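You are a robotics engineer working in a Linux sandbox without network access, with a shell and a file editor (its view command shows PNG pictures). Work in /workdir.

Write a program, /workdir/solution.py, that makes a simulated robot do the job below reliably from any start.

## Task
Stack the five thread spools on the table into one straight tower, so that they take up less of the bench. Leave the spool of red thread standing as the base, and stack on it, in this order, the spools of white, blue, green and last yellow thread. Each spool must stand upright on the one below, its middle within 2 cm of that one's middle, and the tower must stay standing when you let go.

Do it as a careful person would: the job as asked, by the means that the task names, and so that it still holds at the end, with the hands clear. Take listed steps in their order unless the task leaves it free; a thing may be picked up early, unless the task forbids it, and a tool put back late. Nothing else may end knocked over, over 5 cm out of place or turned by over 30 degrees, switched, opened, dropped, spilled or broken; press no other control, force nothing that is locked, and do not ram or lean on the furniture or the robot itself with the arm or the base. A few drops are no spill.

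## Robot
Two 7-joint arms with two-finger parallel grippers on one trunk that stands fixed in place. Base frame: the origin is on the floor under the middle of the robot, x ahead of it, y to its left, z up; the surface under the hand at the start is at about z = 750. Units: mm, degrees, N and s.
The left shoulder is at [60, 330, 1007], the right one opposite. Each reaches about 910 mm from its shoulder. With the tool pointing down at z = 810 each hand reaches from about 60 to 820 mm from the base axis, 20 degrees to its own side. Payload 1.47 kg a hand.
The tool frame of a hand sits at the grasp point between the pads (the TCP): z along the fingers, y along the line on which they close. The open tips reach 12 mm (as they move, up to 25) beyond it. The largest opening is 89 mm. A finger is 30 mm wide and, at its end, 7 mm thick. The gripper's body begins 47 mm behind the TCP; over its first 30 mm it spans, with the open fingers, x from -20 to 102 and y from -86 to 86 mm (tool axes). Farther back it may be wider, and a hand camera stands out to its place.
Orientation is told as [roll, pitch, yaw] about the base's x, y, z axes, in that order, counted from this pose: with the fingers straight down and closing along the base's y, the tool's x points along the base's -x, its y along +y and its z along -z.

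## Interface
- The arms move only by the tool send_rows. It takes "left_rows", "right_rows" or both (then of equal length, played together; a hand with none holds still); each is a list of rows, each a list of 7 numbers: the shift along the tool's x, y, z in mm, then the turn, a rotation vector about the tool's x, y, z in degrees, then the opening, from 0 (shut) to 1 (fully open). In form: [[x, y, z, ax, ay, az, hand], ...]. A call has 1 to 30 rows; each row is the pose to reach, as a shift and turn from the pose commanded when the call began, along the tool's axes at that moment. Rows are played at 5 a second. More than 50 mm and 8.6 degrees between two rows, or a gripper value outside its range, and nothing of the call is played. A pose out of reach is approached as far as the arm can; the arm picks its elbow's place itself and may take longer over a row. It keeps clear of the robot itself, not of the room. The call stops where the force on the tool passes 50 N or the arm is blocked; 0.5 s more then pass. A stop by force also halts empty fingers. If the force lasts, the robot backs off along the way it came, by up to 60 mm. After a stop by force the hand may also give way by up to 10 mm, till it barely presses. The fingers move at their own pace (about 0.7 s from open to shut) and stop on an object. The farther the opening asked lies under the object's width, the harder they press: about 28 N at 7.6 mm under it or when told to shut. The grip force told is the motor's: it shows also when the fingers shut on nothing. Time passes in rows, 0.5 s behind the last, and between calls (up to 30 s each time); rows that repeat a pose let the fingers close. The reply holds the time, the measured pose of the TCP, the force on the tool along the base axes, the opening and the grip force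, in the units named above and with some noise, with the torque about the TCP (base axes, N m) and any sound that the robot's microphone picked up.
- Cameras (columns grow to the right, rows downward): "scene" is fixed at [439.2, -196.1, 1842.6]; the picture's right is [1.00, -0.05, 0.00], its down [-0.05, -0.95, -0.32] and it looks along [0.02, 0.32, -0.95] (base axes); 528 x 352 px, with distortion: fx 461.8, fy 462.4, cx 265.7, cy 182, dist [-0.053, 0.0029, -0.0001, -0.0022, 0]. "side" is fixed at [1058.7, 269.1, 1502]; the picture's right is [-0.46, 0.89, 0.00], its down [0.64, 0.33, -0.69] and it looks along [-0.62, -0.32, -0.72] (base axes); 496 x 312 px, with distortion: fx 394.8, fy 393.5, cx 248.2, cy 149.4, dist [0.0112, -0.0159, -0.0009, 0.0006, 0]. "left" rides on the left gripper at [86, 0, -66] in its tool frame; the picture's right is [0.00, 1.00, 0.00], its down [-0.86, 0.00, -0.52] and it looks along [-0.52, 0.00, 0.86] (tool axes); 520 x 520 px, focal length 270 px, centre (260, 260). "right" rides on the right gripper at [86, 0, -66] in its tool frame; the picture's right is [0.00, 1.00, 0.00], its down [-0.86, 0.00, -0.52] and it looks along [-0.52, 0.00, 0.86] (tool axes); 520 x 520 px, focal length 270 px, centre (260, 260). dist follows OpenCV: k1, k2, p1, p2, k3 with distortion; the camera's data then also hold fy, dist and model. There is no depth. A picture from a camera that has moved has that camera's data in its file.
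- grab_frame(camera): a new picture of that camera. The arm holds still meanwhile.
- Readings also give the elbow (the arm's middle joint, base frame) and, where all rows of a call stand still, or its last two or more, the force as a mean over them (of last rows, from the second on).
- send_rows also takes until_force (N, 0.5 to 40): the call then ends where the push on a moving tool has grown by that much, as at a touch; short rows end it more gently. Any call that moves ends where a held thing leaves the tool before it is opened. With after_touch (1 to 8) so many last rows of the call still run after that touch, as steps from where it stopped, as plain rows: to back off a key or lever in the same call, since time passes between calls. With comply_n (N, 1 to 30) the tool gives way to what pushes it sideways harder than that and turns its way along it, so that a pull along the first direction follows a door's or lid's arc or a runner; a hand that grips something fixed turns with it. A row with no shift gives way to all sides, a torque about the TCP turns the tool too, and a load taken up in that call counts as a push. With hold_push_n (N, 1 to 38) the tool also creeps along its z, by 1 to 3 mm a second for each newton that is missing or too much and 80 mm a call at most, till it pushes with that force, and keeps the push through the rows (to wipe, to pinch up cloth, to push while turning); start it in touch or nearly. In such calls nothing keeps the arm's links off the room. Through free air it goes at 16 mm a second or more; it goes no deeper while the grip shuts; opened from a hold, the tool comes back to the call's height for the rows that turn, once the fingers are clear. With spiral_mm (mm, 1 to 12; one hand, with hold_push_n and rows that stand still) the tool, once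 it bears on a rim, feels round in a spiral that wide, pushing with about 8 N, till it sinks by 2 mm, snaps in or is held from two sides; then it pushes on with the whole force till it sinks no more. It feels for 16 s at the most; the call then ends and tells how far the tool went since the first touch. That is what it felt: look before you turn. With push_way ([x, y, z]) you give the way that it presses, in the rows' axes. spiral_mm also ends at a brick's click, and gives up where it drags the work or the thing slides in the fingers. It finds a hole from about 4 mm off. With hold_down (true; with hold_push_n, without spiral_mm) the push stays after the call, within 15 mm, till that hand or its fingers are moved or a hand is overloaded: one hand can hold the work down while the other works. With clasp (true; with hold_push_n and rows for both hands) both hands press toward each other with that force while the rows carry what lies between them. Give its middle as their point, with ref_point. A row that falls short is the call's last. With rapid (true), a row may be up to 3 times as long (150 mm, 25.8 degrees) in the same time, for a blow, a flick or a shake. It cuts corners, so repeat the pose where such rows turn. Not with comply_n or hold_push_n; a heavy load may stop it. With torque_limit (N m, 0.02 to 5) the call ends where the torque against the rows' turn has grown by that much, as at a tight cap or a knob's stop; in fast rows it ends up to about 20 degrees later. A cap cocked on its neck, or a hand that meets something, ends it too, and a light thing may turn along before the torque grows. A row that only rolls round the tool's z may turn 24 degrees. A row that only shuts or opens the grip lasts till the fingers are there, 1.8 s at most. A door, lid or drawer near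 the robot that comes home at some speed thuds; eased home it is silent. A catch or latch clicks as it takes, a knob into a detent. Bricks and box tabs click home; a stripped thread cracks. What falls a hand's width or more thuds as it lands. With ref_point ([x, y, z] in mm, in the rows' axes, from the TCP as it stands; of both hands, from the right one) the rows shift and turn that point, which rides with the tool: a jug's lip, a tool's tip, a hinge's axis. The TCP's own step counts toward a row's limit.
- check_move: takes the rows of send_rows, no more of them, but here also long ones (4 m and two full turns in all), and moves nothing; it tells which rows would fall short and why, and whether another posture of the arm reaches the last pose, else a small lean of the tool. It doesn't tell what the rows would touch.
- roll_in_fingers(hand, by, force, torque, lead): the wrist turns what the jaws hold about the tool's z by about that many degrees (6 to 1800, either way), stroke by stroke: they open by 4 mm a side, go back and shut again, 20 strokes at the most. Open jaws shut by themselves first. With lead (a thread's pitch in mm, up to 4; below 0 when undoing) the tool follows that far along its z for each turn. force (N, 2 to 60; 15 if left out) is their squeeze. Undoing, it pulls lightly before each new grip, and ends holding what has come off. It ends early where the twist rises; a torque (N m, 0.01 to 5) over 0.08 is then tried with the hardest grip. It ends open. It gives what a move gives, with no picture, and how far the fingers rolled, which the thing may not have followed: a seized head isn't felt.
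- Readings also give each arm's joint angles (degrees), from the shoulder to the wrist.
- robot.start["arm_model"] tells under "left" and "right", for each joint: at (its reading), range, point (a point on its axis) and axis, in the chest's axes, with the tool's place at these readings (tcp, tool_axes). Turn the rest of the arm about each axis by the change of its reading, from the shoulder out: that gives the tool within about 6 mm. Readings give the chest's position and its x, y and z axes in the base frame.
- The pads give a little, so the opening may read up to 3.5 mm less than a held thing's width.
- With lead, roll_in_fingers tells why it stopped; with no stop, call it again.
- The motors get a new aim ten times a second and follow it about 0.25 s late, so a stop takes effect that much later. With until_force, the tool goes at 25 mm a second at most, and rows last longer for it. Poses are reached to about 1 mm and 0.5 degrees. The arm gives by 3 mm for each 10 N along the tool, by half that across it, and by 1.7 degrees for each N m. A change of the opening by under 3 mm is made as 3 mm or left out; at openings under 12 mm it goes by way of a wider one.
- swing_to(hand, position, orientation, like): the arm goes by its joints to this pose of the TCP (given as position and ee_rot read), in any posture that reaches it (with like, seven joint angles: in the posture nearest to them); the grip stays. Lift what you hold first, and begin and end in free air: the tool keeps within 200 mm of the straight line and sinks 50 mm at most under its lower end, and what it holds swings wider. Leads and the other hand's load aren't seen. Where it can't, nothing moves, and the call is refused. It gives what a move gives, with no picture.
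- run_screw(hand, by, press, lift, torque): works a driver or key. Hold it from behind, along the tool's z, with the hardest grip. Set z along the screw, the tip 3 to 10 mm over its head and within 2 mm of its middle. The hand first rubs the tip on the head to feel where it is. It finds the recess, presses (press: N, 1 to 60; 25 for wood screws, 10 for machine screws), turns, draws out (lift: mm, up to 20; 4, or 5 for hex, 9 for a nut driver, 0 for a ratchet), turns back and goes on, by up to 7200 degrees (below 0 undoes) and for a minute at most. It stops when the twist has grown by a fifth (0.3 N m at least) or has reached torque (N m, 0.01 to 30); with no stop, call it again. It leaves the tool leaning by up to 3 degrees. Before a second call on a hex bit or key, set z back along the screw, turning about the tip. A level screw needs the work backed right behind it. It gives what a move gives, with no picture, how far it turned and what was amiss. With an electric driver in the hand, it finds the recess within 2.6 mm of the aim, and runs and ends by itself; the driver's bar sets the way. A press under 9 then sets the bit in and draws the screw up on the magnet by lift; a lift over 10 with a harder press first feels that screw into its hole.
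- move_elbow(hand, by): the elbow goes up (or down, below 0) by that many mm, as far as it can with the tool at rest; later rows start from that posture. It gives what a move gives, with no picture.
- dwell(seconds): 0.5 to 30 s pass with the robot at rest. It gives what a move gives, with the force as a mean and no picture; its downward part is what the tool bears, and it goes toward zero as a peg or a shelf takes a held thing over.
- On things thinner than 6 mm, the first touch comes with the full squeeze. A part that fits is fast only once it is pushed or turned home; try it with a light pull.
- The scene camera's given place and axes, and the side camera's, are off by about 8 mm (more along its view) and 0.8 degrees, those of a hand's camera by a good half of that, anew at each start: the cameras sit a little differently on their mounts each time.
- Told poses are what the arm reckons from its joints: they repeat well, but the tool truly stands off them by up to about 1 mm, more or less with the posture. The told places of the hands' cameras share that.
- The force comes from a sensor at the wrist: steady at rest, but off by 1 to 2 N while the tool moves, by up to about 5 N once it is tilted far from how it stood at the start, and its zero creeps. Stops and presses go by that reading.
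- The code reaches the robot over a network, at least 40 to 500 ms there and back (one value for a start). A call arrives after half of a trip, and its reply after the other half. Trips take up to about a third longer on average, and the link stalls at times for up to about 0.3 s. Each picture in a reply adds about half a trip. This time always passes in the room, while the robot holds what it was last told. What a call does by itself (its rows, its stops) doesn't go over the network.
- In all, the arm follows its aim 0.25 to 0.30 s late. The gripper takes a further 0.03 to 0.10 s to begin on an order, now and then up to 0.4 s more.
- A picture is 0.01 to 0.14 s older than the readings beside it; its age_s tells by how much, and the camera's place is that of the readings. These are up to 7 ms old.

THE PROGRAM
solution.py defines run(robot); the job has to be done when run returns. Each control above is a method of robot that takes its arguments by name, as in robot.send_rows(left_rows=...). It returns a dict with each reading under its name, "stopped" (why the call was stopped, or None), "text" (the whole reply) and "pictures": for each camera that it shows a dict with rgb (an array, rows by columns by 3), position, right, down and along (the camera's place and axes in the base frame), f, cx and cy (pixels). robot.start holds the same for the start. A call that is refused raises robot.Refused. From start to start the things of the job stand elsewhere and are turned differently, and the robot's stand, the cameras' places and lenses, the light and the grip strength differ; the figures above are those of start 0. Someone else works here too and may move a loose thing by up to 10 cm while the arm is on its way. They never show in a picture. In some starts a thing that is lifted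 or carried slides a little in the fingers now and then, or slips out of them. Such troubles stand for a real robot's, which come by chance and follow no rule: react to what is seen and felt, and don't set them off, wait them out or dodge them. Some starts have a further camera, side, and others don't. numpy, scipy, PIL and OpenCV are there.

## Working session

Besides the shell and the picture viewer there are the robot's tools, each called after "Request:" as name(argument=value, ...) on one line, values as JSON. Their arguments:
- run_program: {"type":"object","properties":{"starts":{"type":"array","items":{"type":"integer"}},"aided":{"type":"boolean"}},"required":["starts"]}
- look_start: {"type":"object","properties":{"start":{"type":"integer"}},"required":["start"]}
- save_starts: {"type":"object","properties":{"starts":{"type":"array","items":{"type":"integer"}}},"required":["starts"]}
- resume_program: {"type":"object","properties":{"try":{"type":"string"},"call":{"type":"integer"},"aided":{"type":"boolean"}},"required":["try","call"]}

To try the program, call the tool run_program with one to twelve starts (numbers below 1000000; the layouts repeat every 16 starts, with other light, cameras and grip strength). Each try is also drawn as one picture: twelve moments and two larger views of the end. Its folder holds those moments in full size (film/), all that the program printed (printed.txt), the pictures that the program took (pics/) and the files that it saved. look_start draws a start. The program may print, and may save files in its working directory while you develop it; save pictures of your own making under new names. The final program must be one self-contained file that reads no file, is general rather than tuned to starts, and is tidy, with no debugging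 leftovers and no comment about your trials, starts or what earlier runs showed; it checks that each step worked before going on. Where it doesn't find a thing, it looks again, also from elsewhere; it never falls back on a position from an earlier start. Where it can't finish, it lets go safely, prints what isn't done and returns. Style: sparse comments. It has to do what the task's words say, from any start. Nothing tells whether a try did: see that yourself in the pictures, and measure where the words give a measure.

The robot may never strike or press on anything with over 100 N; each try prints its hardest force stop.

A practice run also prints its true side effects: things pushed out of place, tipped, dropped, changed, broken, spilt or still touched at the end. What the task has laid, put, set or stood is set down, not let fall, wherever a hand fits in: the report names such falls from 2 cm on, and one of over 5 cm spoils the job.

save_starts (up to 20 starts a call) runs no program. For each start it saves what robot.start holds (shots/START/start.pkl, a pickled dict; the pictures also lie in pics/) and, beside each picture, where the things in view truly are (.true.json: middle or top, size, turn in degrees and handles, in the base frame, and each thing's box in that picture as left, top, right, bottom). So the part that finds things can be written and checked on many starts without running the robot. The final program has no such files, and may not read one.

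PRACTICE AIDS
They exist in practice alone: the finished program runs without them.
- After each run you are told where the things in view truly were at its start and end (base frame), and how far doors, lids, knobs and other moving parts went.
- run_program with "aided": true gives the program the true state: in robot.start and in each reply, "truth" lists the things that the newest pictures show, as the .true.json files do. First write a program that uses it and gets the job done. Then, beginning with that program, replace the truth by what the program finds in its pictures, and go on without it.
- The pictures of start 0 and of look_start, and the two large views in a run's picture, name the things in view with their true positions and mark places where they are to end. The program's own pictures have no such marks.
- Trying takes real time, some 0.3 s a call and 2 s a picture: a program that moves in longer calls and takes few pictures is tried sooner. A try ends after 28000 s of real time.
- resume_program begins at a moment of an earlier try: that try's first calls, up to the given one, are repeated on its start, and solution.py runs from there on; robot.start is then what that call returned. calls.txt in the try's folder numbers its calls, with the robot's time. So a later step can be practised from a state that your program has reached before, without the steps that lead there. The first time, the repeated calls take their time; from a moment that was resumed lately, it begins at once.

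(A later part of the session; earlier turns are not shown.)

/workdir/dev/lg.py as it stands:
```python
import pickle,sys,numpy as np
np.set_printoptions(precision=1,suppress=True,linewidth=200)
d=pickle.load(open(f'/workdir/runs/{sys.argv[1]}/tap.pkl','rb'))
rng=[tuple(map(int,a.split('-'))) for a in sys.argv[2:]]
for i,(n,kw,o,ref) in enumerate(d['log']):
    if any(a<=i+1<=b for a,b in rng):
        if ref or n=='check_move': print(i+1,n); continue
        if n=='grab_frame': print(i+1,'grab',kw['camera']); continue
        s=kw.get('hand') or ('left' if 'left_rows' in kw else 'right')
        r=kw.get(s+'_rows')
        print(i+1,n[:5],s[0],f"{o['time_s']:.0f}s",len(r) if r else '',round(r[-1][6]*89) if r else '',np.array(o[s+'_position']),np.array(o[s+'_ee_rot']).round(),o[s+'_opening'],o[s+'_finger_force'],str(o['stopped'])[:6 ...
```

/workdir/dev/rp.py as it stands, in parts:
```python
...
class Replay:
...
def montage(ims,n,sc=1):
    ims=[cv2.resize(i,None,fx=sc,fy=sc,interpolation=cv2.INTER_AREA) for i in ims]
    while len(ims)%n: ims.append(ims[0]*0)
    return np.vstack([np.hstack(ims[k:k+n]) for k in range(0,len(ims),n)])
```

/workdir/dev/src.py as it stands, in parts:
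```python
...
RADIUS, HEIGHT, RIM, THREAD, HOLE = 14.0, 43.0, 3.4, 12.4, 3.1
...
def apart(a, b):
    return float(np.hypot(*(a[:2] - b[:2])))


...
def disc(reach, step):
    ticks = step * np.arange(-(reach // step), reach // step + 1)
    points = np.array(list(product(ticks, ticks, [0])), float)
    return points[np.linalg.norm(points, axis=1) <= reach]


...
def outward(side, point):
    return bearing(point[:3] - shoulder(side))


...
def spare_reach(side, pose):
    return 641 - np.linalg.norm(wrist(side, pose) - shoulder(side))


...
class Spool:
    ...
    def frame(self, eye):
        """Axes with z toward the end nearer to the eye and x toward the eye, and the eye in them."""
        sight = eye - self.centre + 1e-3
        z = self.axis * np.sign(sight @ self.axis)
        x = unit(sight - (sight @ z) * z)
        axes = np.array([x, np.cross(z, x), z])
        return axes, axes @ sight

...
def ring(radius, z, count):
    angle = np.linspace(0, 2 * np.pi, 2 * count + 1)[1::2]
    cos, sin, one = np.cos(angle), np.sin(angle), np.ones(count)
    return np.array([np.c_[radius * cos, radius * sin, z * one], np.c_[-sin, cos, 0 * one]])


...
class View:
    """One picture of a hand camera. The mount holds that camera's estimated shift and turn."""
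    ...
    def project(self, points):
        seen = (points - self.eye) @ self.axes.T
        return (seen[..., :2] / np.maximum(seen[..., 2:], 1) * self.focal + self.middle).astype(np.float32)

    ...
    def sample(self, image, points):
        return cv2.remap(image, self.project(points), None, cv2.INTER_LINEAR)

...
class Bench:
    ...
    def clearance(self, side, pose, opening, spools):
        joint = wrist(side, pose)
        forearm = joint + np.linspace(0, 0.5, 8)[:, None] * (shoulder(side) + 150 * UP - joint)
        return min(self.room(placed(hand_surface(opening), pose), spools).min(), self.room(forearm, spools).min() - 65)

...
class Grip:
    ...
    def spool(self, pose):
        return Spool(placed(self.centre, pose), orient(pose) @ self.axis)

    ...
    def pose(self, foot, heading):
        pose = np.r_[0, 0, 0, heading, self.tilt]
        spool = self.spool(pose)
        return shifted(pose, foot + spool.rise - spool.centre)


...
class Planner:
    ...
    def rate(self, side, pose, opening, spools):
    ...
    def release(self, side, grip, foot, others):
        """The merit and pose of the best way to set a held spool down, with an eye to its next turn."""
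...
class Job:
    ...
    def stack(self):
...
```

Request:
run_program(starts=[200,201,202,203,204,205,206,207,208,209,210,211])

```text
start 200: the program ran to its end; ended at 378 s after 189 calls; force stops 0; side effects: none; picture: runs/015_start200/film.png
truly, at the start (base frame, mm): thread spool middle [539.0, -156.0, 771.0], turned 115.0 degrees; thread spool middle [635.0, -176.0, 771.0], turned -79.0 degrees; thread spool middle [802.0, -79.0, 771.0], turned 71.0 degrees; thread spool middle [616.0, 21.0, 771.0], turned -105.0 degrees; thread spool middle [585.0, -36.0, 771.0], turned -114.0 degrees; spares box lid middle [820.0, 326.0, 898.0], turned to -0.0 degrees (shut 0.0, open 150.0); spares box middle [822.0, 334.0, 825.0], turned -21.0 degrees; empty sensor housing middle [840.0, 137.0, 763.0], turned -55.0 degrees; zip bag flap middle [826.0, 94.0, 752.0], turned to -0.0 degrees (shut 0.0, open 120.0); valve nut middle [852.0, 141.0, 764.0], turned to 0.0 degrees (shut 0.0, open 720.0); zip bag middle [837.0, 80.0, 753.0], turned -90.0 degrees; old coin cell middle [800.0, -6.0, 753.0], turned -77.0 degrees; new coin cell middle [849.0, 65.0, 753.0], turned 28.0 degrees; sensor board middle [806.0, -31.0, 753.0], turned -77.0 degrees; old coin cell middle [896.0, 137.0, 755.0], turned -83.0 degrees
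truly, at the end (base frame, mm): thread spool middle [635.0, -175.0, 814.0], turned 111.0 degrees; thread spool middle [635.0, -176.0, 771.0], turned -79.0 degrees; thread spool middle [635.0, -174.0, 857.0], turned 110.0 degrees; thread spool middle [635.0, -174.0, 900.0], turned -122.0 degrees; thread spool middle [635.0, -173.0, 943.0], turned -118.0 degrees
truly, parts that move: spares box lid turns from 0 (shut) to 150 (open) degrees: -0 at the start, -0 to -0 on the way, -0 at the end; zip bag flap turns from 0 (shut) to 120 (open) degrees: -0 at the start, -0 to -0 on the way, -0 at the end; valve nut turns from 0 (shut) to 720 (open) degrees: 0 at the start, 0 to 0 on the way, 0 at the end; zip bag flap turns from 0 (shut) to 120 (open) degrees: -0 at the start, -0 to -0 on the way, -0 at the end; zip bag flap turns from 0 (shut) to 120 (open) degrees: -0 at the start, -0 to -0 on the way, -0 at the end; tester button slides from 0 (shut) to 2 (open) mm: -0 at the start, -0 to -0 on the way, -0 at the end; reader switch slides from 0 (shut) to 12 (open) mm: 0 at the start, 0 to 0 on the way, 0 at the end; parcel box lid turns from 0 (shut) to 150 (open) degrees: -0 at the start, -0 to -0 on the way, -0 at the end
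read 10 True 
w r m30 t0
b l m10 t48
   stop 54 row 11 (left hand): the held thing left the tool;
Looking again: the spool slipped out of the fingers.
read 10 True b[ 849 -246  764]LY
   head 120 faith 0.4
b r m15 t20 ASIDE
b l m29 t60 ASIDE
b r m30 t0
g r m30 t0
y r m30 t0
The tower stands: red, white, blue, green, yellow.

start 201: the program ran to its end; ended at 195 s after 103 calls; force stops 0; side effects: none; picture: runs/015_start201/film.png
truly, at the start (base frame, mm): thread spool middle [727.0, -106.0, 771.0], turned -16.0 degrees; thread spool middle [594.0, -116.0, 771.0], turned -103.0 degrees; thread spool middle [676.0, 196.0, 771.0], turned -136.0 degrees; thread spool middle [674.0, 140.0, 771.0], turned -140.0 degrees; thread spool middle [694.0, 14.0, 771.0], turned 136.0 degrees; spares box lid middle [920.0, 276.0, 898.0], turned to -0.0 degrees (shut 0.0, open 150.0); spares box middle [922.0, 284.0, 825.0], turned -21.0 degrees; nail brush middle [790.0, 530.0, 767.0], turned -115.0 degrees; sensor board middle [906.0, -81.0, 753.0], turned -77.0 degrees; old coin cell middle [900.0, -56.0, 753.0], turned -77.0 degrees; bare sensor board middle [822.0, -447.0, 753.0], turned -95.0 degrees; empty sensor housing middle [940.0, 87.0, 763.0], turned -55.0 degrees; valve nut middle [952.0, 91.0, 764.0], turned to 0.0 degrees (shut 0.0, open 720.0); zip bag flap middle [926.0, 44.0, 752.0], turned to -0.0 degrees (shut 0.0, open 120.0)
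truly, at the end (base frame, mm): thread spool middle [594.0, -117.0, 814.0], turned -13.0 degrees; thread spool middle [594.0, -116.0, 771.0], turned -103.0 degrees; thread spool middle [593.0, -117.0, 857.0], turned -103.0 degrees; thread spool middle [593.0, -118.0, 900.0], turned -162.0 degrees; thread spool middle [594.0, -118.0, 943.0], turned 122.0 degrees
truly, parts that move: spares box lid turns from 0 (shut) to 150 (open) degrees: -0 at the start, -0 to -0 on the way, -0 at the end; valve nut turns from 0 (shut) to 720 (open) degrees: 0 at the start, 0 to 0 on the way, 0 at the end; zip bag flap turns from 0 (shut) to 120 (open) degrees: -0 at the start, -0 to -0 on the way, -0 at the end; zip bag flap turns from 0 (shut) to 120 (open) degrees: -0 at the start, -0 to -0 on the way, -0 at the end; zip bag flap turns from 0 (shut) to 120 (open) degrees: -0 at the start, -0 to -0 on the way, -0 at the end
read 10 True 
w r m30 t0
b l m25 t10
g l m28 t10
y l m28 t10
The tower stands: red, white, blue, green, yellow.

start 202: the program ran to its end; ended at 294 s after 133 calls; force stops 0; side effects: none; picture: runs/015_start202/film.png
truly, at the start (base frame, mm): thread spool middle [831.0, 170.0, 771.0], turned 175.0 degrees; thread spool middle [608.0, -113.0, 771.0], turned -98.0 degrees; thread spool middle [807.0, 104.0, 771.0], turned -125.0 degrees; thread spool middle [607.0, 8.0, 771.0], turned -125.0 degrees; thread spool middle [641.0, 195.0, 771.0], turned 109.0 degrees
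truly, at the end (base frame, mm): thread spool middle [608.0, -114.0, 814.0], turned 177.0 degrees; thread spool middle [608.0, -113.0, 771.0], turned -98.0 degrees; thread spool middle [608.0, -115.0, 857.0], turned -155.0 degrees; thread spool middle [610.0, -115.0, 900.0], turned -135.0 degrees; thread spool middle [609.0, -115.0, 943.0], turned 83.0 degrees
truly, parts that move: spares box lid turns from 0 (shut) to 150 (open) degrees: -0 at the start, -0 to -0 on the way, -0 at the end; zip bag flap turns from 0 (shut) to 120 (open) degrees: -0 at the start, -0 to -0 on the way, -0 at the end; zip bag flap turns from 0 (shut) to 120 (open) degrees: -0 at the start, -0 to -0 on the way, -0 at the end; valve nut turns from 0 (shut) to 720 (open) degrees: 0 at the start, 0 to 0 on the way, 0 at the end; tester button slides from 0 (shut) to 2 (open) mm: -0 at the start, -0 to -0 on the way, -0 at the end; zip bag flap turns from 0 (shut) to 120 (open) degrees: -0 at the start, -0 to -0 on the way, -0 at the end
read 10 True 
w l m17 t30
b l m25 t20
Looking again: the spool is not the one expected under the hand.
read 10 True 
b l m28 t10
g r m30 t0
y l m28 t10
The tower stands: red, white, blue, green, yellow.

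start 203: the program ran to its end; ended at 207 s after 104 calls; force stops 0; side effects: none; picture: runs/015_start203/film.png
truly, at the start (base frame, mm): thread spool middle [617.0, -126.0, 771.0], turned 143.0 degrees; thread spool middle [691.0, 103.0, 771.0], turned -8.0 degrees; thread spool middle [765.0, -39.0, 771.0], turned 95.0 degrees; thread spool middle [587.0, 170.0, 771.0], turned -120.0 degrees; thread spool middle [729.0, 23.0, 771.0], turned 51.0 degrees
truly, at the end (base frame, mm): thread spool middle [691.0, 102.0, 814.0], turned 170.0 degrees; thread spool middle [691.0, 103.0, 771.0], turned -8.0 degrees; thread spool middle [692.0, 102.0, 857.0], turned 62.0 degrees; thread spool middle [692.0, 101.0, 900.0], turned -137.0 degrees; thread spool middle [692.0, 102.0, 943.0], turned 25.0 degrees
truly, parts that move: spares box lid turns from 0 (shut) to 150 (open) degrees: -0 at the start, -0 to -0 on the way, -0 at the end; zip bag flap turns from 0 (shut) to 120 (open) degrees: -0 at the start, -0 to -0 on the way, -0 at the end; valve nut turns from 0 (shut) to 720 (open) degrees: 0 at the start, 0 to 0 on the way, 0 at the end; zip bag flap turns from 0 (shut) to 120 (open) degrees: -0 at the start, -0 to -0 on the way, -0 at the end; zip bag flap turns from 0 (shut) to 120 (open) degrees: -0 at the start, -0 to -0 on the way, -0 at the end; tester button slides from 0 (shut) to 2 (open) mm: -0 at the start, -0 to -0 on the way, -0 at the end; reader switch slides from 0 (shut) to 12 (open) mm: 0 at the start, 0 to 0 on the way, 0 at the end; zip bag flap turns from 0 (shut) to 120 (open) degrees: -0 at the start, -0 to -0 on the way, -0 at the end
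read 10 True 
w l m28 t10
b r m21 t20
g l m29 t0
y r m21 t30
The tower stands: red, white, blue, green, yellow.

start 204: the program ran to its end; ended at 186 s after 101 calls; force stops 0; side effects: none; picture: runs/015_start204/film.png
truly, at the start (base frame, mm): thread spool middle [653.0, -171.0, 771.0], turned -172.0 degrees; thread spool middle [686.0, 195.0, 771.0], turned -71.0 degrees; thread spool middle [683.0, 256.0, 771.0], turned 90.0 degrees; thread spool middle [738.0, 130.0, 771.0], turned 23.0 degrees; thread spool middle [570.0, -38.0, 771.0], turned -151.0 degrees; spares box lid middle [870.0, 276.0, 898.0], turned to -0.0 degrees (shut 0.0, open 150.0); nail brush middle [740.0, 530.0, 767.0], turned -115.0 degrees; spares box middle [872.0, 284.0, 825.0], turned -21.0 degrees; lamp switch middle [533.0, 686.0, 786.0], slid to 12.0 (shut 0.0, open 12.0)
truly, at the end (base frame, mm): thread spool middle [687.0, 195.0, 814.0], turned -159.0 degrees; thread spool middle [686.0, 195.0, 771.0], turned -71.0 degrees; thread spool middle [687.0, 194.0, 857.0], turned 114.0 degrees; thread spool middle [688.0, 195.0, 900.0], turned 27.0 degrees; thread spool middle [688.0, 194.0, 943.0], turned -127.0 degrees
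truly, parts that move: spares box lid turns from 0 (shut) to 150 (open) degrees: -0 at the start, -0 to -0 on the way, -0 at the end; lamp switch slides from 0 (shut) to 12 (open) mm: 12 at the start, 12 to 12 on the way, 12 at the end; valve nut turns from 0 (shut) to 720 (open) degrees: 0 at the start, 0 to 0 on the way, 0 at the end; zip bag flap turns from 0 (shut) to 120 (open) degrees: -0 at the start, -0 to -0 on the way, -0 at the end; zip bag flap turns from 0 (shut) to 120 (open) degrees: -0 at the start, -0 to -0 on the way, -0 at the end; zip bag flap turns from 0 (shut) to 120 (open) degrees: -0 at the start, -0 to -0 on the way, -0 at the end; tester button slides from 0 (shut) to 2 (open) mm: -0 at the start, -0 to -0 on the way, -0 at the end; zip bag flap turns from 0 (shut) to 120 (open) degrees: -0 at the start, -0 to -0 on the way, -0 at the end
read 10 True 
w l m24 t20
b l m21 t10
g l m26 t0
y l m30 t0
The tower stands: red, white, blue, green, yellow.

start 205: the program ran to its end; ended at 538 s after 254 calls; force stops 0; side effects: none; picture: runs/015_start205/film.png
truly, at the start (base frame, mm): thread spool middle [649.0, 43.0, 771.0], turned 45.0 degrees; thread spool middle [815.0, -161.0, 771.0], turned -60.0 degrees; thread spool middle [765.0, 20.0, 771.0], turned 103.0 degrees; thread spool middle [625.0, 317.0, 771.0], turned -61.0 degrees; thread spool middle [770.0, -227.0, 771.0], turned 114.0 degrees
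truly, at the end (base frame, mm): thread spool middle [815.0, -161.0, 814.0], turned 25.0 degrees; thread spool middle [815.0, -161.0, 771.0], turned -60.0 degrees; thread spool middle [815.0, -161.0, 857.0], turned 93.0 degrees; thread spool middle [815.0, -160.0, 900.0], turned -164.0 degrees; thread spool middle [815.0, -159.0, 943.0], turned 85.0 degrees
truly, parts that move: spares box lid turns from 0 (shut) to 150 (open) degrees: -0 at the start, -0 to -0 on the way, -0 at the end; zip bag flap turns from 0 (shut) to 120 (open) degrees: -0 at the start, -0 to -0 on the way, -0 at the end; valve nut turns from 0 (shut) to 720 (open) degrees: 0 at the start, 0 to 0 on the way, 0 at the end; zip bag flap turns from 0 (shut) to 120 (open) degrees: -0 at the start, -0 to -0 on the way, -0 at the end; zip bag flap turns from 0 (shut) to 120 (open) degrees: -0 at the start, -0 to -0 on the way, -0 at the end; tester button slides from 0 (shut) to 2 (open) mm: -0 at the start, -0 to -0 on the way, -0 at the end; parcel box lid turns from 0 (shut) to 150 (open) degrees: -0 at the start, -0 to -0 on the way, -0 at the end
read 10 True 
w r m25 t20
b r m25 t20
g r m18 t48
   stop 71 row 15 (right hand): the held thing left the tool
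Looking again: the spool slipped out of the fingers.
read 10 True g[700 107 764]LY
   head -72 faith 3.7
g l m18 t0 ASIDE
g r m28 t60 ASIDE
g r m25 t20
   stop 154 row 14 (right hand): the held thing left the tool
Looking again: the spool slipped out of the fingers.
read 10 True 
g r m24 t20
y r m22 t30
   stop 209 row 5 (right hand): the held thing left the tool;
Looking again: the spool slipped out of the fingers.
read 10 True 
y r m17 t48
The tower stands: red, white, blue, green, yellow.

start 206: the program ran to its end; ended at 268 s after 143 calls; force stops 0; side effects: none; picture: runs/015_start206/film.png
truly, at the start (base frame, mm): thread spool middle [644.0, -166.0, 771.0], turned -40.0 degrees; thread spool middle [806.0, 3.0, 771.0], turned 175.0 degrees; thread spool middle [752.0, 74.0, 771.0], turned 168.0 degrees; thread spool middle [592.0, 182.0, 771.0], turned -63.0 degrees; thread spool middle [742.0, -143.0, 771.0], turned -118.0 degrees
truly, at the end (base frame, mm): thread spool middle [806.0, 2.0, 814.0], turned -24.0 degrees; thread spool middle [806.0, 3.0, 771.0], turned 175.0 degrees; thread spool middle [806.0, 2.0, 857.0], turned 164.0 degrees; thread spool middle [806.0, 1.0, 900.0], turned -71.0 degrees; thread spool middle [806.0, 2.0, 943.0], turned -107.0 degrees
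truly, parts that move: spares box lid turns from 0 (shut) to 150 (open) degrees: -0 at the start, -0 to -0 on the way, -0 at the end; zip bag flap turns from 0 (shut) to 120 (open) degrees: -0 at the start, -0 to -0 on the way, -0 at the end; valve nut turns from 0 (shut) to 720 (open) degrees: 0 at the start, 0 to 0 on the way, 0 at the end; zip bag flap turns from 0 (shut) to 120 (open) degrees: -0 at the start, -0 to -0 on the way, -0 at the end; zip bag flap turns from 0 (shut) to 120 (open) degrees: -0 at the start, -0 to -0 on the way, -0 at the end; tester button slides from 0 (shut) to 2 (open) mm: -0 at the start, -0 to -0 on the way, -0 at the end; parcel box lid turns from 0 (shut) to 150 (open) degrees: -0 at the start, -0 to -0 on the way, -0 at the end
read 10 True 
w l m22 t30
b l m22 t30
g l m22 t30
Looking again: there is no clear way to carry the spool.
read 10 True 
g l m22 t30
y l m20 t40
The tower stands: red, white, blue, green, yellow.

start 207: the program ran to its end; ended at 192 s after 101 calls; force stops 0; side effects: none; picture: runs/015_start207/film.png
truly, at the start (base frame, mm): thread spool middle [718.0, -185.0, 771.0], turned 95.0 degrees; thread spool middle [796.0, 41.0, 771.0], turned 151.0 degrees; thread spool middle [717.0, -67.0, 771.0], turned -39.0 degrees; thread spool middle [522.0, 103.0, 771.0], turned 159.0 degrees; thread spool middle [572.0, -234.0, 771.0], turned 113.0 degrees; bare sensor board middle [772.0, -397.0, 753.0], turned -95.0 degrees; tester button middle [800.0, -443.0, 774.0], slid to -0.0 (shut 0.0, open 2.0); new coin cell middle [761.0, -502.0, 753.0], turned -50.0 degrees; cell tester middle [850.0, -435.0, 764.0], turned -90.0 degrees; old coin cell middle [764.0, -628.0, 753.0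], turned 110.0 degrees
truly, at the end (base frame, mm): thread spool middle [796.0, 42.0, 814.0], turned 109.0 degrees; thread spool middle [796.0, 41.0, 771.0], turned 151.0 degrees; thread spool middle [796.0, 41.0, 857.0], turned -30.0 degrees; thread spool middle [796.0, 41.0, 900.0], turned 164.0 degrees; thread spool middle [797.0, 41.0, 943.0], turned 139.0 degrees
truly, parts that move: tester button slides from 0 (shut) to 2 (open) mm: -0 at the start, -0 to -0 on the way, -0 at the end; spares box lid turns from 0 (shut) to 150 (open) degrees: -0 at the start, -0 to -0 on the way, -0 at the end; zip bag flap turns from 0 (shut) to 120 (open) degrees: -0 at the start, -0 to -0 on the way, -0 at the end; valve nut turns from 0 (shut) to 720 (open) degrees: 0 at the start, 0 to 0 on the way, 0 at the end; zip bag flap turns from 0 (shut) to 120 (open) degrees: -0 at the start, -0 to -0 on the way, -0 at the end; zip bag flap turns from 0 (shut) to 120 (open) degrees: -0 at the start, -0 to -0 on the way, -0 at the end; zip bag flap turns from 0 (shut) to 120 (open) degrees: -0 at the start, -0 to -0 on the way, -0 at the end; parcel box lid turns from 0 (shut) to 150 (open) degrees: -0 at the start, -0 to -0 on the way, -0 at the end
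read 10 True 
w r m22 t30
b l m22 t30
g l m22 t30
y l m22 t30
The tower stands: red, white, blue, green, yellow.

start 208: the program ran to its end; ended at 203 s after 102 calls; force stops 0; side effects: none; picture: runs/015_start208/film.png
truly, at the start (base frame, mm): thread spool middle [639.0, -46.0, 771.0], turned -36.0 degrees; thread spool middle [609.0, 79.0, 771.0], turned 7.0 degrees; thread spool middle [476.0, 263.0, 771.0], turned 77.0 degrees; thread spool middle [638.0, 246.0, 771.0], turned -2.0 degrees; thread spool middle [679.0, 89.0, 771.0], turned -174.0 degrees; bare sensor board middle [722.0, -347.0, 753.0], turned -95.0 degrees; tester button middle [750.0, -393.0, 774.0], slid to -0.0 (shut 0.0, open 2.0); sensor board middle [806.0, 19.0, 753.0], turned -77.0 degrees; old coin cell middle [800.0, 44.0, 753.0], turned -77.0 degrees; cell tester middle [800.0, -385.0, 764.0], turned -90.0 degrees; new coin cell middle [711.0, -452.0, 753.0], turned -50.0 degrees; reader switch middle [759.0, -480.0, 777.0], slid to 0.0 (shut 0.0, open 12.0); zip bag flap middle [866.0, 43.0, 752.0], turned to -0.0 degrees (shut 0.0, open 120.0); zip bag middle [875.0, 29.0, 753.0], turned -90.0 degrees; new coin cell middle [888.0, 16.0, 753.0], turned -132.0 degrees; spares box lid middle [820.0, 376.0, 898.0], turned to -0.0 degrees (shut 0.0, open 150.0)
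truly, at the end (base frame, mm): thread spool middle [609.0, 79.0, 814.0], turned -27.0 degrees; thread spool middle [609.0, 79.0, 771.0], turned 7.0 degrees; thread spool middle [610.0, 79.0, 857.0], turned 62.0 degrees; thread spool middle [610.0, 79.0, 900.0], turned -18.0 degrees; thread spool middle [611.0, 79.0, 943.0], turned -72.0 degrees
truly, parts that move: tester button slides from 0 (shut) to 2 (open) mm: -0 at the start, -0 to -0 on the way, -0 at the end; reader switch slides from 0 (shut) to 12 (open) mm: 0 at the start, 0 to 0 on the way, 0 at the end; zip bag flap turns from 0 (shut) to 120 (open) degrees: -0 at the start, -0 to -0 on the way, -0 at the end; spares box lid turns from 0 (shut) to 150 (open) degrees: -0 at the start, -0 to -0 on the way, -0 at the end; valve nut turns from 0 (shut) to 720 (open) degrees: 0 at the start, 0 to 0 on the way, 0 at the end; zip bag flap turns from 0 (shut) to 120 (open) degrees: -0 at the start, -0 to -0 on the way, -0 at the end; zip bag flap turns from 0 (shut) to 120 (open) degrees: -0 at the start, -0 to -0 on the way, -0 at the end
read 10 True 
w l m30 t0
b l m30 t0
g l m30 t0
y l m20 t20
The tower stands: red, white, blue, green, yellow.

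start 209: the program ran to its end; ended at 497 s after 256 calls; force stops 0; side effects: none; picture: runs/015_start209/film.png
truly, at the start (base frame, mm): thread spool middle [619.0, -19.0, 771.0], turned 164.0 degrees; thread spool middle [580.0, 97.0, 771.0], turned 92.0 degrees; thread spool middle [681.0, -36.0, 771.0], turned -117.0 degrees; thread spool middle [806.0, 49.0, 771.0], turned 86.0 degrees; thread spool middle [752.0, -118.0, 771.0], turned -71.0 degrees; spares box lid middle [870.0, 276.0, 898.0], turned to -0.0 degrees (shut 0.0, open 150.0); spares box middle [872.0, 284.0, 825.0], turned -21.0 degrees
truly, at the end (base frame, mm): thread spool middle [581.0, 97.0, 814.0], turned 173.0 degrees; thread spool middle [580.0, 97.0, 771.0], turned 92.0 degrees; thread spool middle [580.0, 99.0, 857.0], turned -130.0 degrees; thread spool middle [580.0, 98.0, 900.0], turned 111.0 degrees; thread spool middle [579.0, 99.0, 943.0], turned -49.0 degrees
truly, parts that move: spares box lid turns from 0 (shut) to 150 (open) degrees: -0 at the start, -0 to -0 on the way, -0 at the end; valve nut turns from 0 (shut) to 720 (open) degrees: 0 at the start, 0 to 0 on the way, 0 at the end; zip bag flap turns from 0 (shut) to 120 (open) degrees: -0 at the start, -0 to -0 on the way, -0 at the end; zip bag flap turns from 0 (shut) to 120 (open) degrees: -0 at the start, -0 to -0 on the way, -0 at the end; zip bag flap turns from 0 (shut) to 120 (open) degrees: -0 at the start, -0 to -0 on the way, -0 at the end; tester button slides from 0 (shut) to 2 (open) mm: -0 at the start, -0 to -0 on the way, -0 at the end; zip bag flap turns from 0 (shut) to 120 (open) degrees: -0 at the start, -0 to -0 on the way, -0 at the end
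read 10 True 
w l m30 t0
b r m30 t0
Looking again: the spool is not the one expected under the hand.
read 10 True 
b r m24 t20
g l m25 t20
   stop 105 row 19 (left hand): the held thing left the tool;
Looking again: the spool slipped out of the fingers.
read 10 True g[820  12 764]LY
   head 158 faith 0.0
g r m1 t55 ASIDE
g l m27 t60 ASIDE
g l m30 t0
g r m27 t60 ASIDE
g r m26 t-30 ASIDE
g l m30 t0
y r m28 t10
The tower stands: red, white, blue, green, yellow.

start 210: the program ran to its end; ended at 227 s after 124 calls; force stops 0; side effects: none; picture: runs/015_start210/film.png
truly, at the start (base frame, mm): thread spool middle [709.0, 36.0, 771.0], turned 52.0 degrees; thread spool middle [611.0, -122.0, 771.0], turned 50.0 degrees; thread spool middle [680.0, 86.0, 771.0], turned -95.0 degrees; thread spool middle [736.0, 196.0, 771.0], turned -13.0 degrees; thread spool middle [668.0, -140.0, 771.0], turned 85.0 degrees
truly, at the end (base frame, mm): thread spool middle [611.0, -123.0, 814.0], turned 52.0 degrees; thread spool middle [611.0, -122.0, 771.0], turned 50.0 degrees; thread spool middle [611.0, -123.0, 857.0], turned -109.0 degrees; thread spool middle [611.0, -123.0, 900.0], turned -42.0 degrees; thread spool middle [611.0, -122.0, 943.0], turned 118.0 degrees
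truly, parts that move: spares box lid turns from 0 (shut) to 150 (open) degrees: -0 at the start, -0 to -0 on the way, -0 at the end; zip bag flap turns from 0 (shut) to 120 (open) degrees: -0 at the start, -0 to -0 on the way, -0 at the end; valve nut turns from 0 (shut) to 720 (open) degrees: 0 at the start, 0 to 0 on the way, 0 at the end; zip bag flap turns from 0 (shut) to 120 (open) degrees: -0 at the start, -0 to -0 on the way, -0 at the end; zip bag flap turns from 0 (shut) to 120 (open) degrees: -0 at the start, -0 to -0 on the way, -0 at the end; tester button slides from 0 (shut) to 2 (open) mm: -0 at the start, -0 to -0 on the way, -0 at the end
read 10 True 
w l m27 t10
y r m27 t0 ASIDE
b r m28 t10
g l m28 t10
y r m30 t0
The tower stands: red, white, blue, green, yellow.

start 211: the program ran to its end; ended at 251 s after 132 calls; force stops 0; side effects: none; picture: runs/015_start211/film.png
truly, at the start (base frame, mm): thread spool middle [662.0, -170.0, 771.0], turned 152.0 degrees; thread spool middle [745.0, -21.0, 771.0], turned -160.0 degrees; thread spool middle [462.0, 109.0, 771.0], turned -99.0 degrees; thread spool middle [568.0, -55.0, 771.0], turned -104.0 degrees; thread spool middle [627.0, -101.0, 771.0], turned 45.0 degrees; bare sensor board middle [722.0, -397.0, 753.0], turned -95.0 degrees; tester button middle [750.0, -443.0, 774.0], slid to -0.0 (shut 0.0, open 2.0); new coin cell middle [711.0, -502.0, 753.0], turned -50.0 degrees; cell tester middle [800.0, -435.0, 764.0], turned -90.0 degrees; reader switch middle [759.0, -530.0, 777.0], slid to 0.0 (shut 0.0, open 12.0); read button middle [759.0, -588.0, 774.0], slid to -0.0 (shut 0.0, open 2.0); old coin cell middle [714.0, -628.0, 753.0], turned 110.0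 degrees; sensor reader middle [825.0, -560.0, 762.0], turned -90.0 degrees
truly, at the end (base frame, mm): thread spool middle [746.0, -21.0, 814.0], turned 164.0 degrees; thread spool middle [745.0, -21.0, 771.0], turned -160.0 degrees; thread spool middle [746.0, -20.0, 857.0], turned -95.0 degrees; thread spool middle [747.0, -20.0, 900.0], turned -93.0 degrees; thread spool middle [746.0, -19.0, 943.0], turned 47.0 degrees
truly, parts that move: tester button slides from 0 (shut) to 2 (open) mm: -0 at the start, -0 to -0 on the way, -0 at the end; reader switch slides from 0 (shut) to 12 (open) mm: 0 at the start, 0 to 0 on the way, 0 at the end; read button slides from 0 (shut) to 2 (open) mm: -0 at the start, -0 to -0 on the way, -0 at the end; spares box lid turns from 0 (shut) to 150 (open) degrees: -0 at the start, -0 to -0 on the way, -0 at the end; zip bag flap turns from 0 (shut) to 120 (open) degrees: -0 at the start, -0 to -0 on the way, -0 at the end; valve nut turns from 0 (shut) to 720 (open) degrees: 0 at the start, 0 to 0 on the way, 0 at the end; zip bag flap turns from 0 (shut) to 120 (open) degrees: -0 at the start, -0 to -0 on the way, -0 at the end; zip bag flap turns from 0 (shut) to 120 (open) degrees: -0 at the start, -0 to -0 on the way, -0 at the end
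read 10 True 
w l m25 t20
b l m25 t20
Looking again: the spool is not the one expected under the hand.
read 10 True 
b l m25 t20
g l m25 t20
y r m25 t20
The tower stands: red, white, blue, green, yellow.
```

```bash
cd /workdir; cat > dev/q1.py <<'E'
import sys; sys.path.insert(0,'/workdir/dev')
from rp import *
np.set_printoptions(precision=2)
h0=View.head; ims=[]; seen=[]
def head(self,spool):
    v=h0(self,spool)
    axes,eye=spool.frame(self.eye); end=spool.centre+HEIGHT/2*axes[2]
    if not spool.standing and R.i>135 and np.linalg.norm(end-self.eye)<260:
        light=np.log(cv2.GaussianBlur(self.rgb.min(axis=2).astype(np.float32),(0,0),0.6)+8)
        middle,face=(self.sample(light,end+p[None]@axes) for p in (disc(3,1),ring(8,0,16)[0]))
        px=2*HOLE*self.focal*(eye[2]-HEIGHT/2)/np.sum((end-self.eye)**2)
        print(R.i,spool.centre,f'vote {v@axes[2]:.1f} px {px:.1f} depth {np.percentile(face,25)-middle.min():.2f} ptp {np.ptp(face):.2f} top {light.max()-face.max():.2f}')
        p=self.project(end); ims.append(cv2.resize(cv2.getRectSubPix(self.rgb,(100,100),(float(p[0]),float(p[1]))),None,fx=1.6,fy=1.6))
    return v
View.head=head
R=Replay('015_start209',175); j=Job(R)
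try: j.stack()
except End: pass
cv2.imwrite('/workdir/m1.png',montage(ims[-8:],8)[...,::-1])
View.head=h0
r0=Planner.route
def route(self,side,start,end,grip,others):
    out=r0(self,side,start,end,grip,others)
    print(R.i,'route',side,start,end,spare_reach(side,end).round(1),None if out is None else out[0][2].round())
    return out
Planner.route=route
R=Replay('015_start206',80); j=Job(R)
try: j.stack()
except End: pass
E
OMP_NUM_THREADS=1 python dev/q1.py | cut -c1-200
```

```text
Looking again: the spool is not the one expected under the hand.
Looking again: the spool slipped out of the fingers.
138 [817.07  10.64 764.  ] vote 0.0 px -1.6 depth -0.01 ptp 0.06 top 0.02
147 [590.  -53.5 764. ] vote 0.0 px -0.8 depth -0.07 ptp 0.19 top 0.05
155 [592.17 -53.52 764.  ] vote 0.0 px 0.5 depth 0.17 ptp 0.45 top 0.99
158 [591.94 -52.94 764.  ] vote 0.0 px 0.9 depth 0.01 ptp 0.83 top 0.69
22 route left [ 644.54 -165.77  784.    -40.3    30.  ] [772.12  18.26 859.   -23.64  30.  ] 52.3 824.0
33 route left [ 643.79 -166.2   784.    -40.3    30.  ] [772.13  18.26 859.   -23.64  30.  ] 52.3 824.0
41 route left [751.6   74.26 784.   -20.29  30.  ] [772.28  17.02 902.   -23.72  30.  ] 48.1 824.0
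52 route left [752.08  74.47 784.   -20.29  30.  ] [772.95  16.72 902.   -23.72  30.  ] 47.3 824.0
60 route left [591.93 182.18 784.   -15.53  30.  ] [773.11  16.1  945.   -23.76  30.  ] 40.3 824.0
Looking again: there is no clear way to carry the spool.
71 route left [591.66 182.44 784.   -15.53  30.  ] [640.45  -0.26 816.   -29.64  30.  ] 162.3 824.0
```

View /workdir/m1.png

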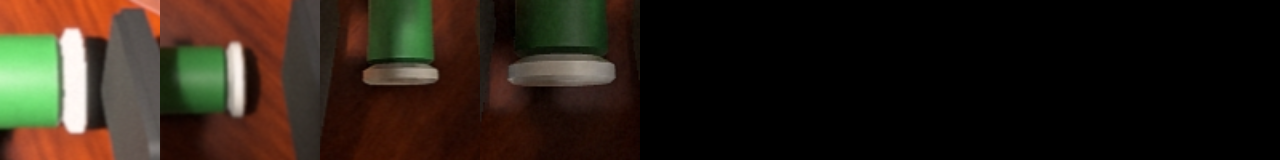

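```bash
cd /workdir; cat > dev/q1.py <<'E'
import sys; sys.path.insert(0,'/workdir/dev')
from rp import *
d0=Planner.delivery
def dl(self,side,start,grip,foot,support,others):
    out=d0(self,side,start,grip,foot,support,others)
    if R.i>55:
        print(R.i,grip,foot,[s.centre for s in others],out is not None)
        if out is None:
            o=[s for s in others if apart(s.centre,foot)>RADIUS]; p=grip.pose(foot,outward(side,foot))
            print(p,spare_reach(side,p),self.bench.clearance(side,p,44,o),self.rate(side,p,44,o),self.release(side,grip,foot,others))
    return out
Planner.delivery=dl
R=Replay('015_start206',72); j=Job(R)
try: j.stack()
except End: pass
E
OMP_NUM_THREADS=1 python dev/q1.py | cut -c1-420; python dev/lg.py 015_start206 58-72
```

```text
60 Grip(centre=array([-6.2,  0. , 10.8]), axis=array([ 0.5,  0. , -0.9]), opening=44, tilt=30) [806.1   1.6 879. ] [array([ 741.8, -142.5,  771.5]), array([806.1,   1.6, 857.5]), array([805.2,   2.8, 814.5]), array([805.3,   3.6, 771.5])] True
71 Grip(centre=array([-6.7,  0. , 10.6]), axis=array([ 0.5,  0. , -0.9]), opening=44, tilt=30) [806.1   1.6 879. ] [array([ 741.8, -142.6,  771.5]), array([806.1,   1.5, 857.5]), array([805.2,   2.7, 814.5]), array([805.3,   3.6, 771.5])] False
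[806.5   1.4 913.  -23.8  30. ] 9.333641468564224 125.9175780345443 -inf (-inf, array([ 805.6,    1.3,  913. , -143.8,   30. ]))
Looking again: there is no clear way to carry the spool.
71 Grip(centre=array([-6.7,  0. , 10.6]), axis=array([ 0.5,  0. , -0.9]), opening=44, tilt=30) [640.   0. 750.] [array([ 741.8, -142.6,  771.5]), array([806.1,   1.5, 857.5]), array([805.2,   2.7, 814.5]), array([805.3,   3.6, 771.5])] True
58 send_ l 121s 3 44 [806.2   3.5 869.3] [  0.  30. 156.] 44.0 0.0 
59 send_ l 122s 5 44 [806.    2.9 924.2] [  0.  30. 156.] 44.0 0.0 
60 grab left
61 send_ l 126s 5 44 [ 796.7    6.8 1000.8] [  0.  30. 156.] 44.0 0.1 
62 swing l 128s   [ 591.8  182.6 1000.2] [  0.  30. 164.] 44.0 0.0 
63 check_move
64 send_ l 130s 3 44 [ 592.1  182.3 1000.3] [  0.  30. 164.] 44.0 0.0 
65 grab left
66 send_ l 132s 9 44 [591.8 181.9 838.9] [  0.  30. 165.] 43.7 0.0 
67 grab left
68 send_ l 134s 2 44 [591.8 182.1 839.1] [  0.  30. 165.] 43.7 0.1 
69 send_ l 137s 12 44 [591.4 182.7 783.5] [  0.  30. 165.] 44.0 0.0 
70 grab left
71 send_ l 138s 3 0 [591.7 182.6 784. ] [  0.  30. 165.] 27.3 27.9 
72 send_ l 142s 13 0 [640.3  -0.7 816.5] [ -0.  30. 150.] 27.3 27.3 
```

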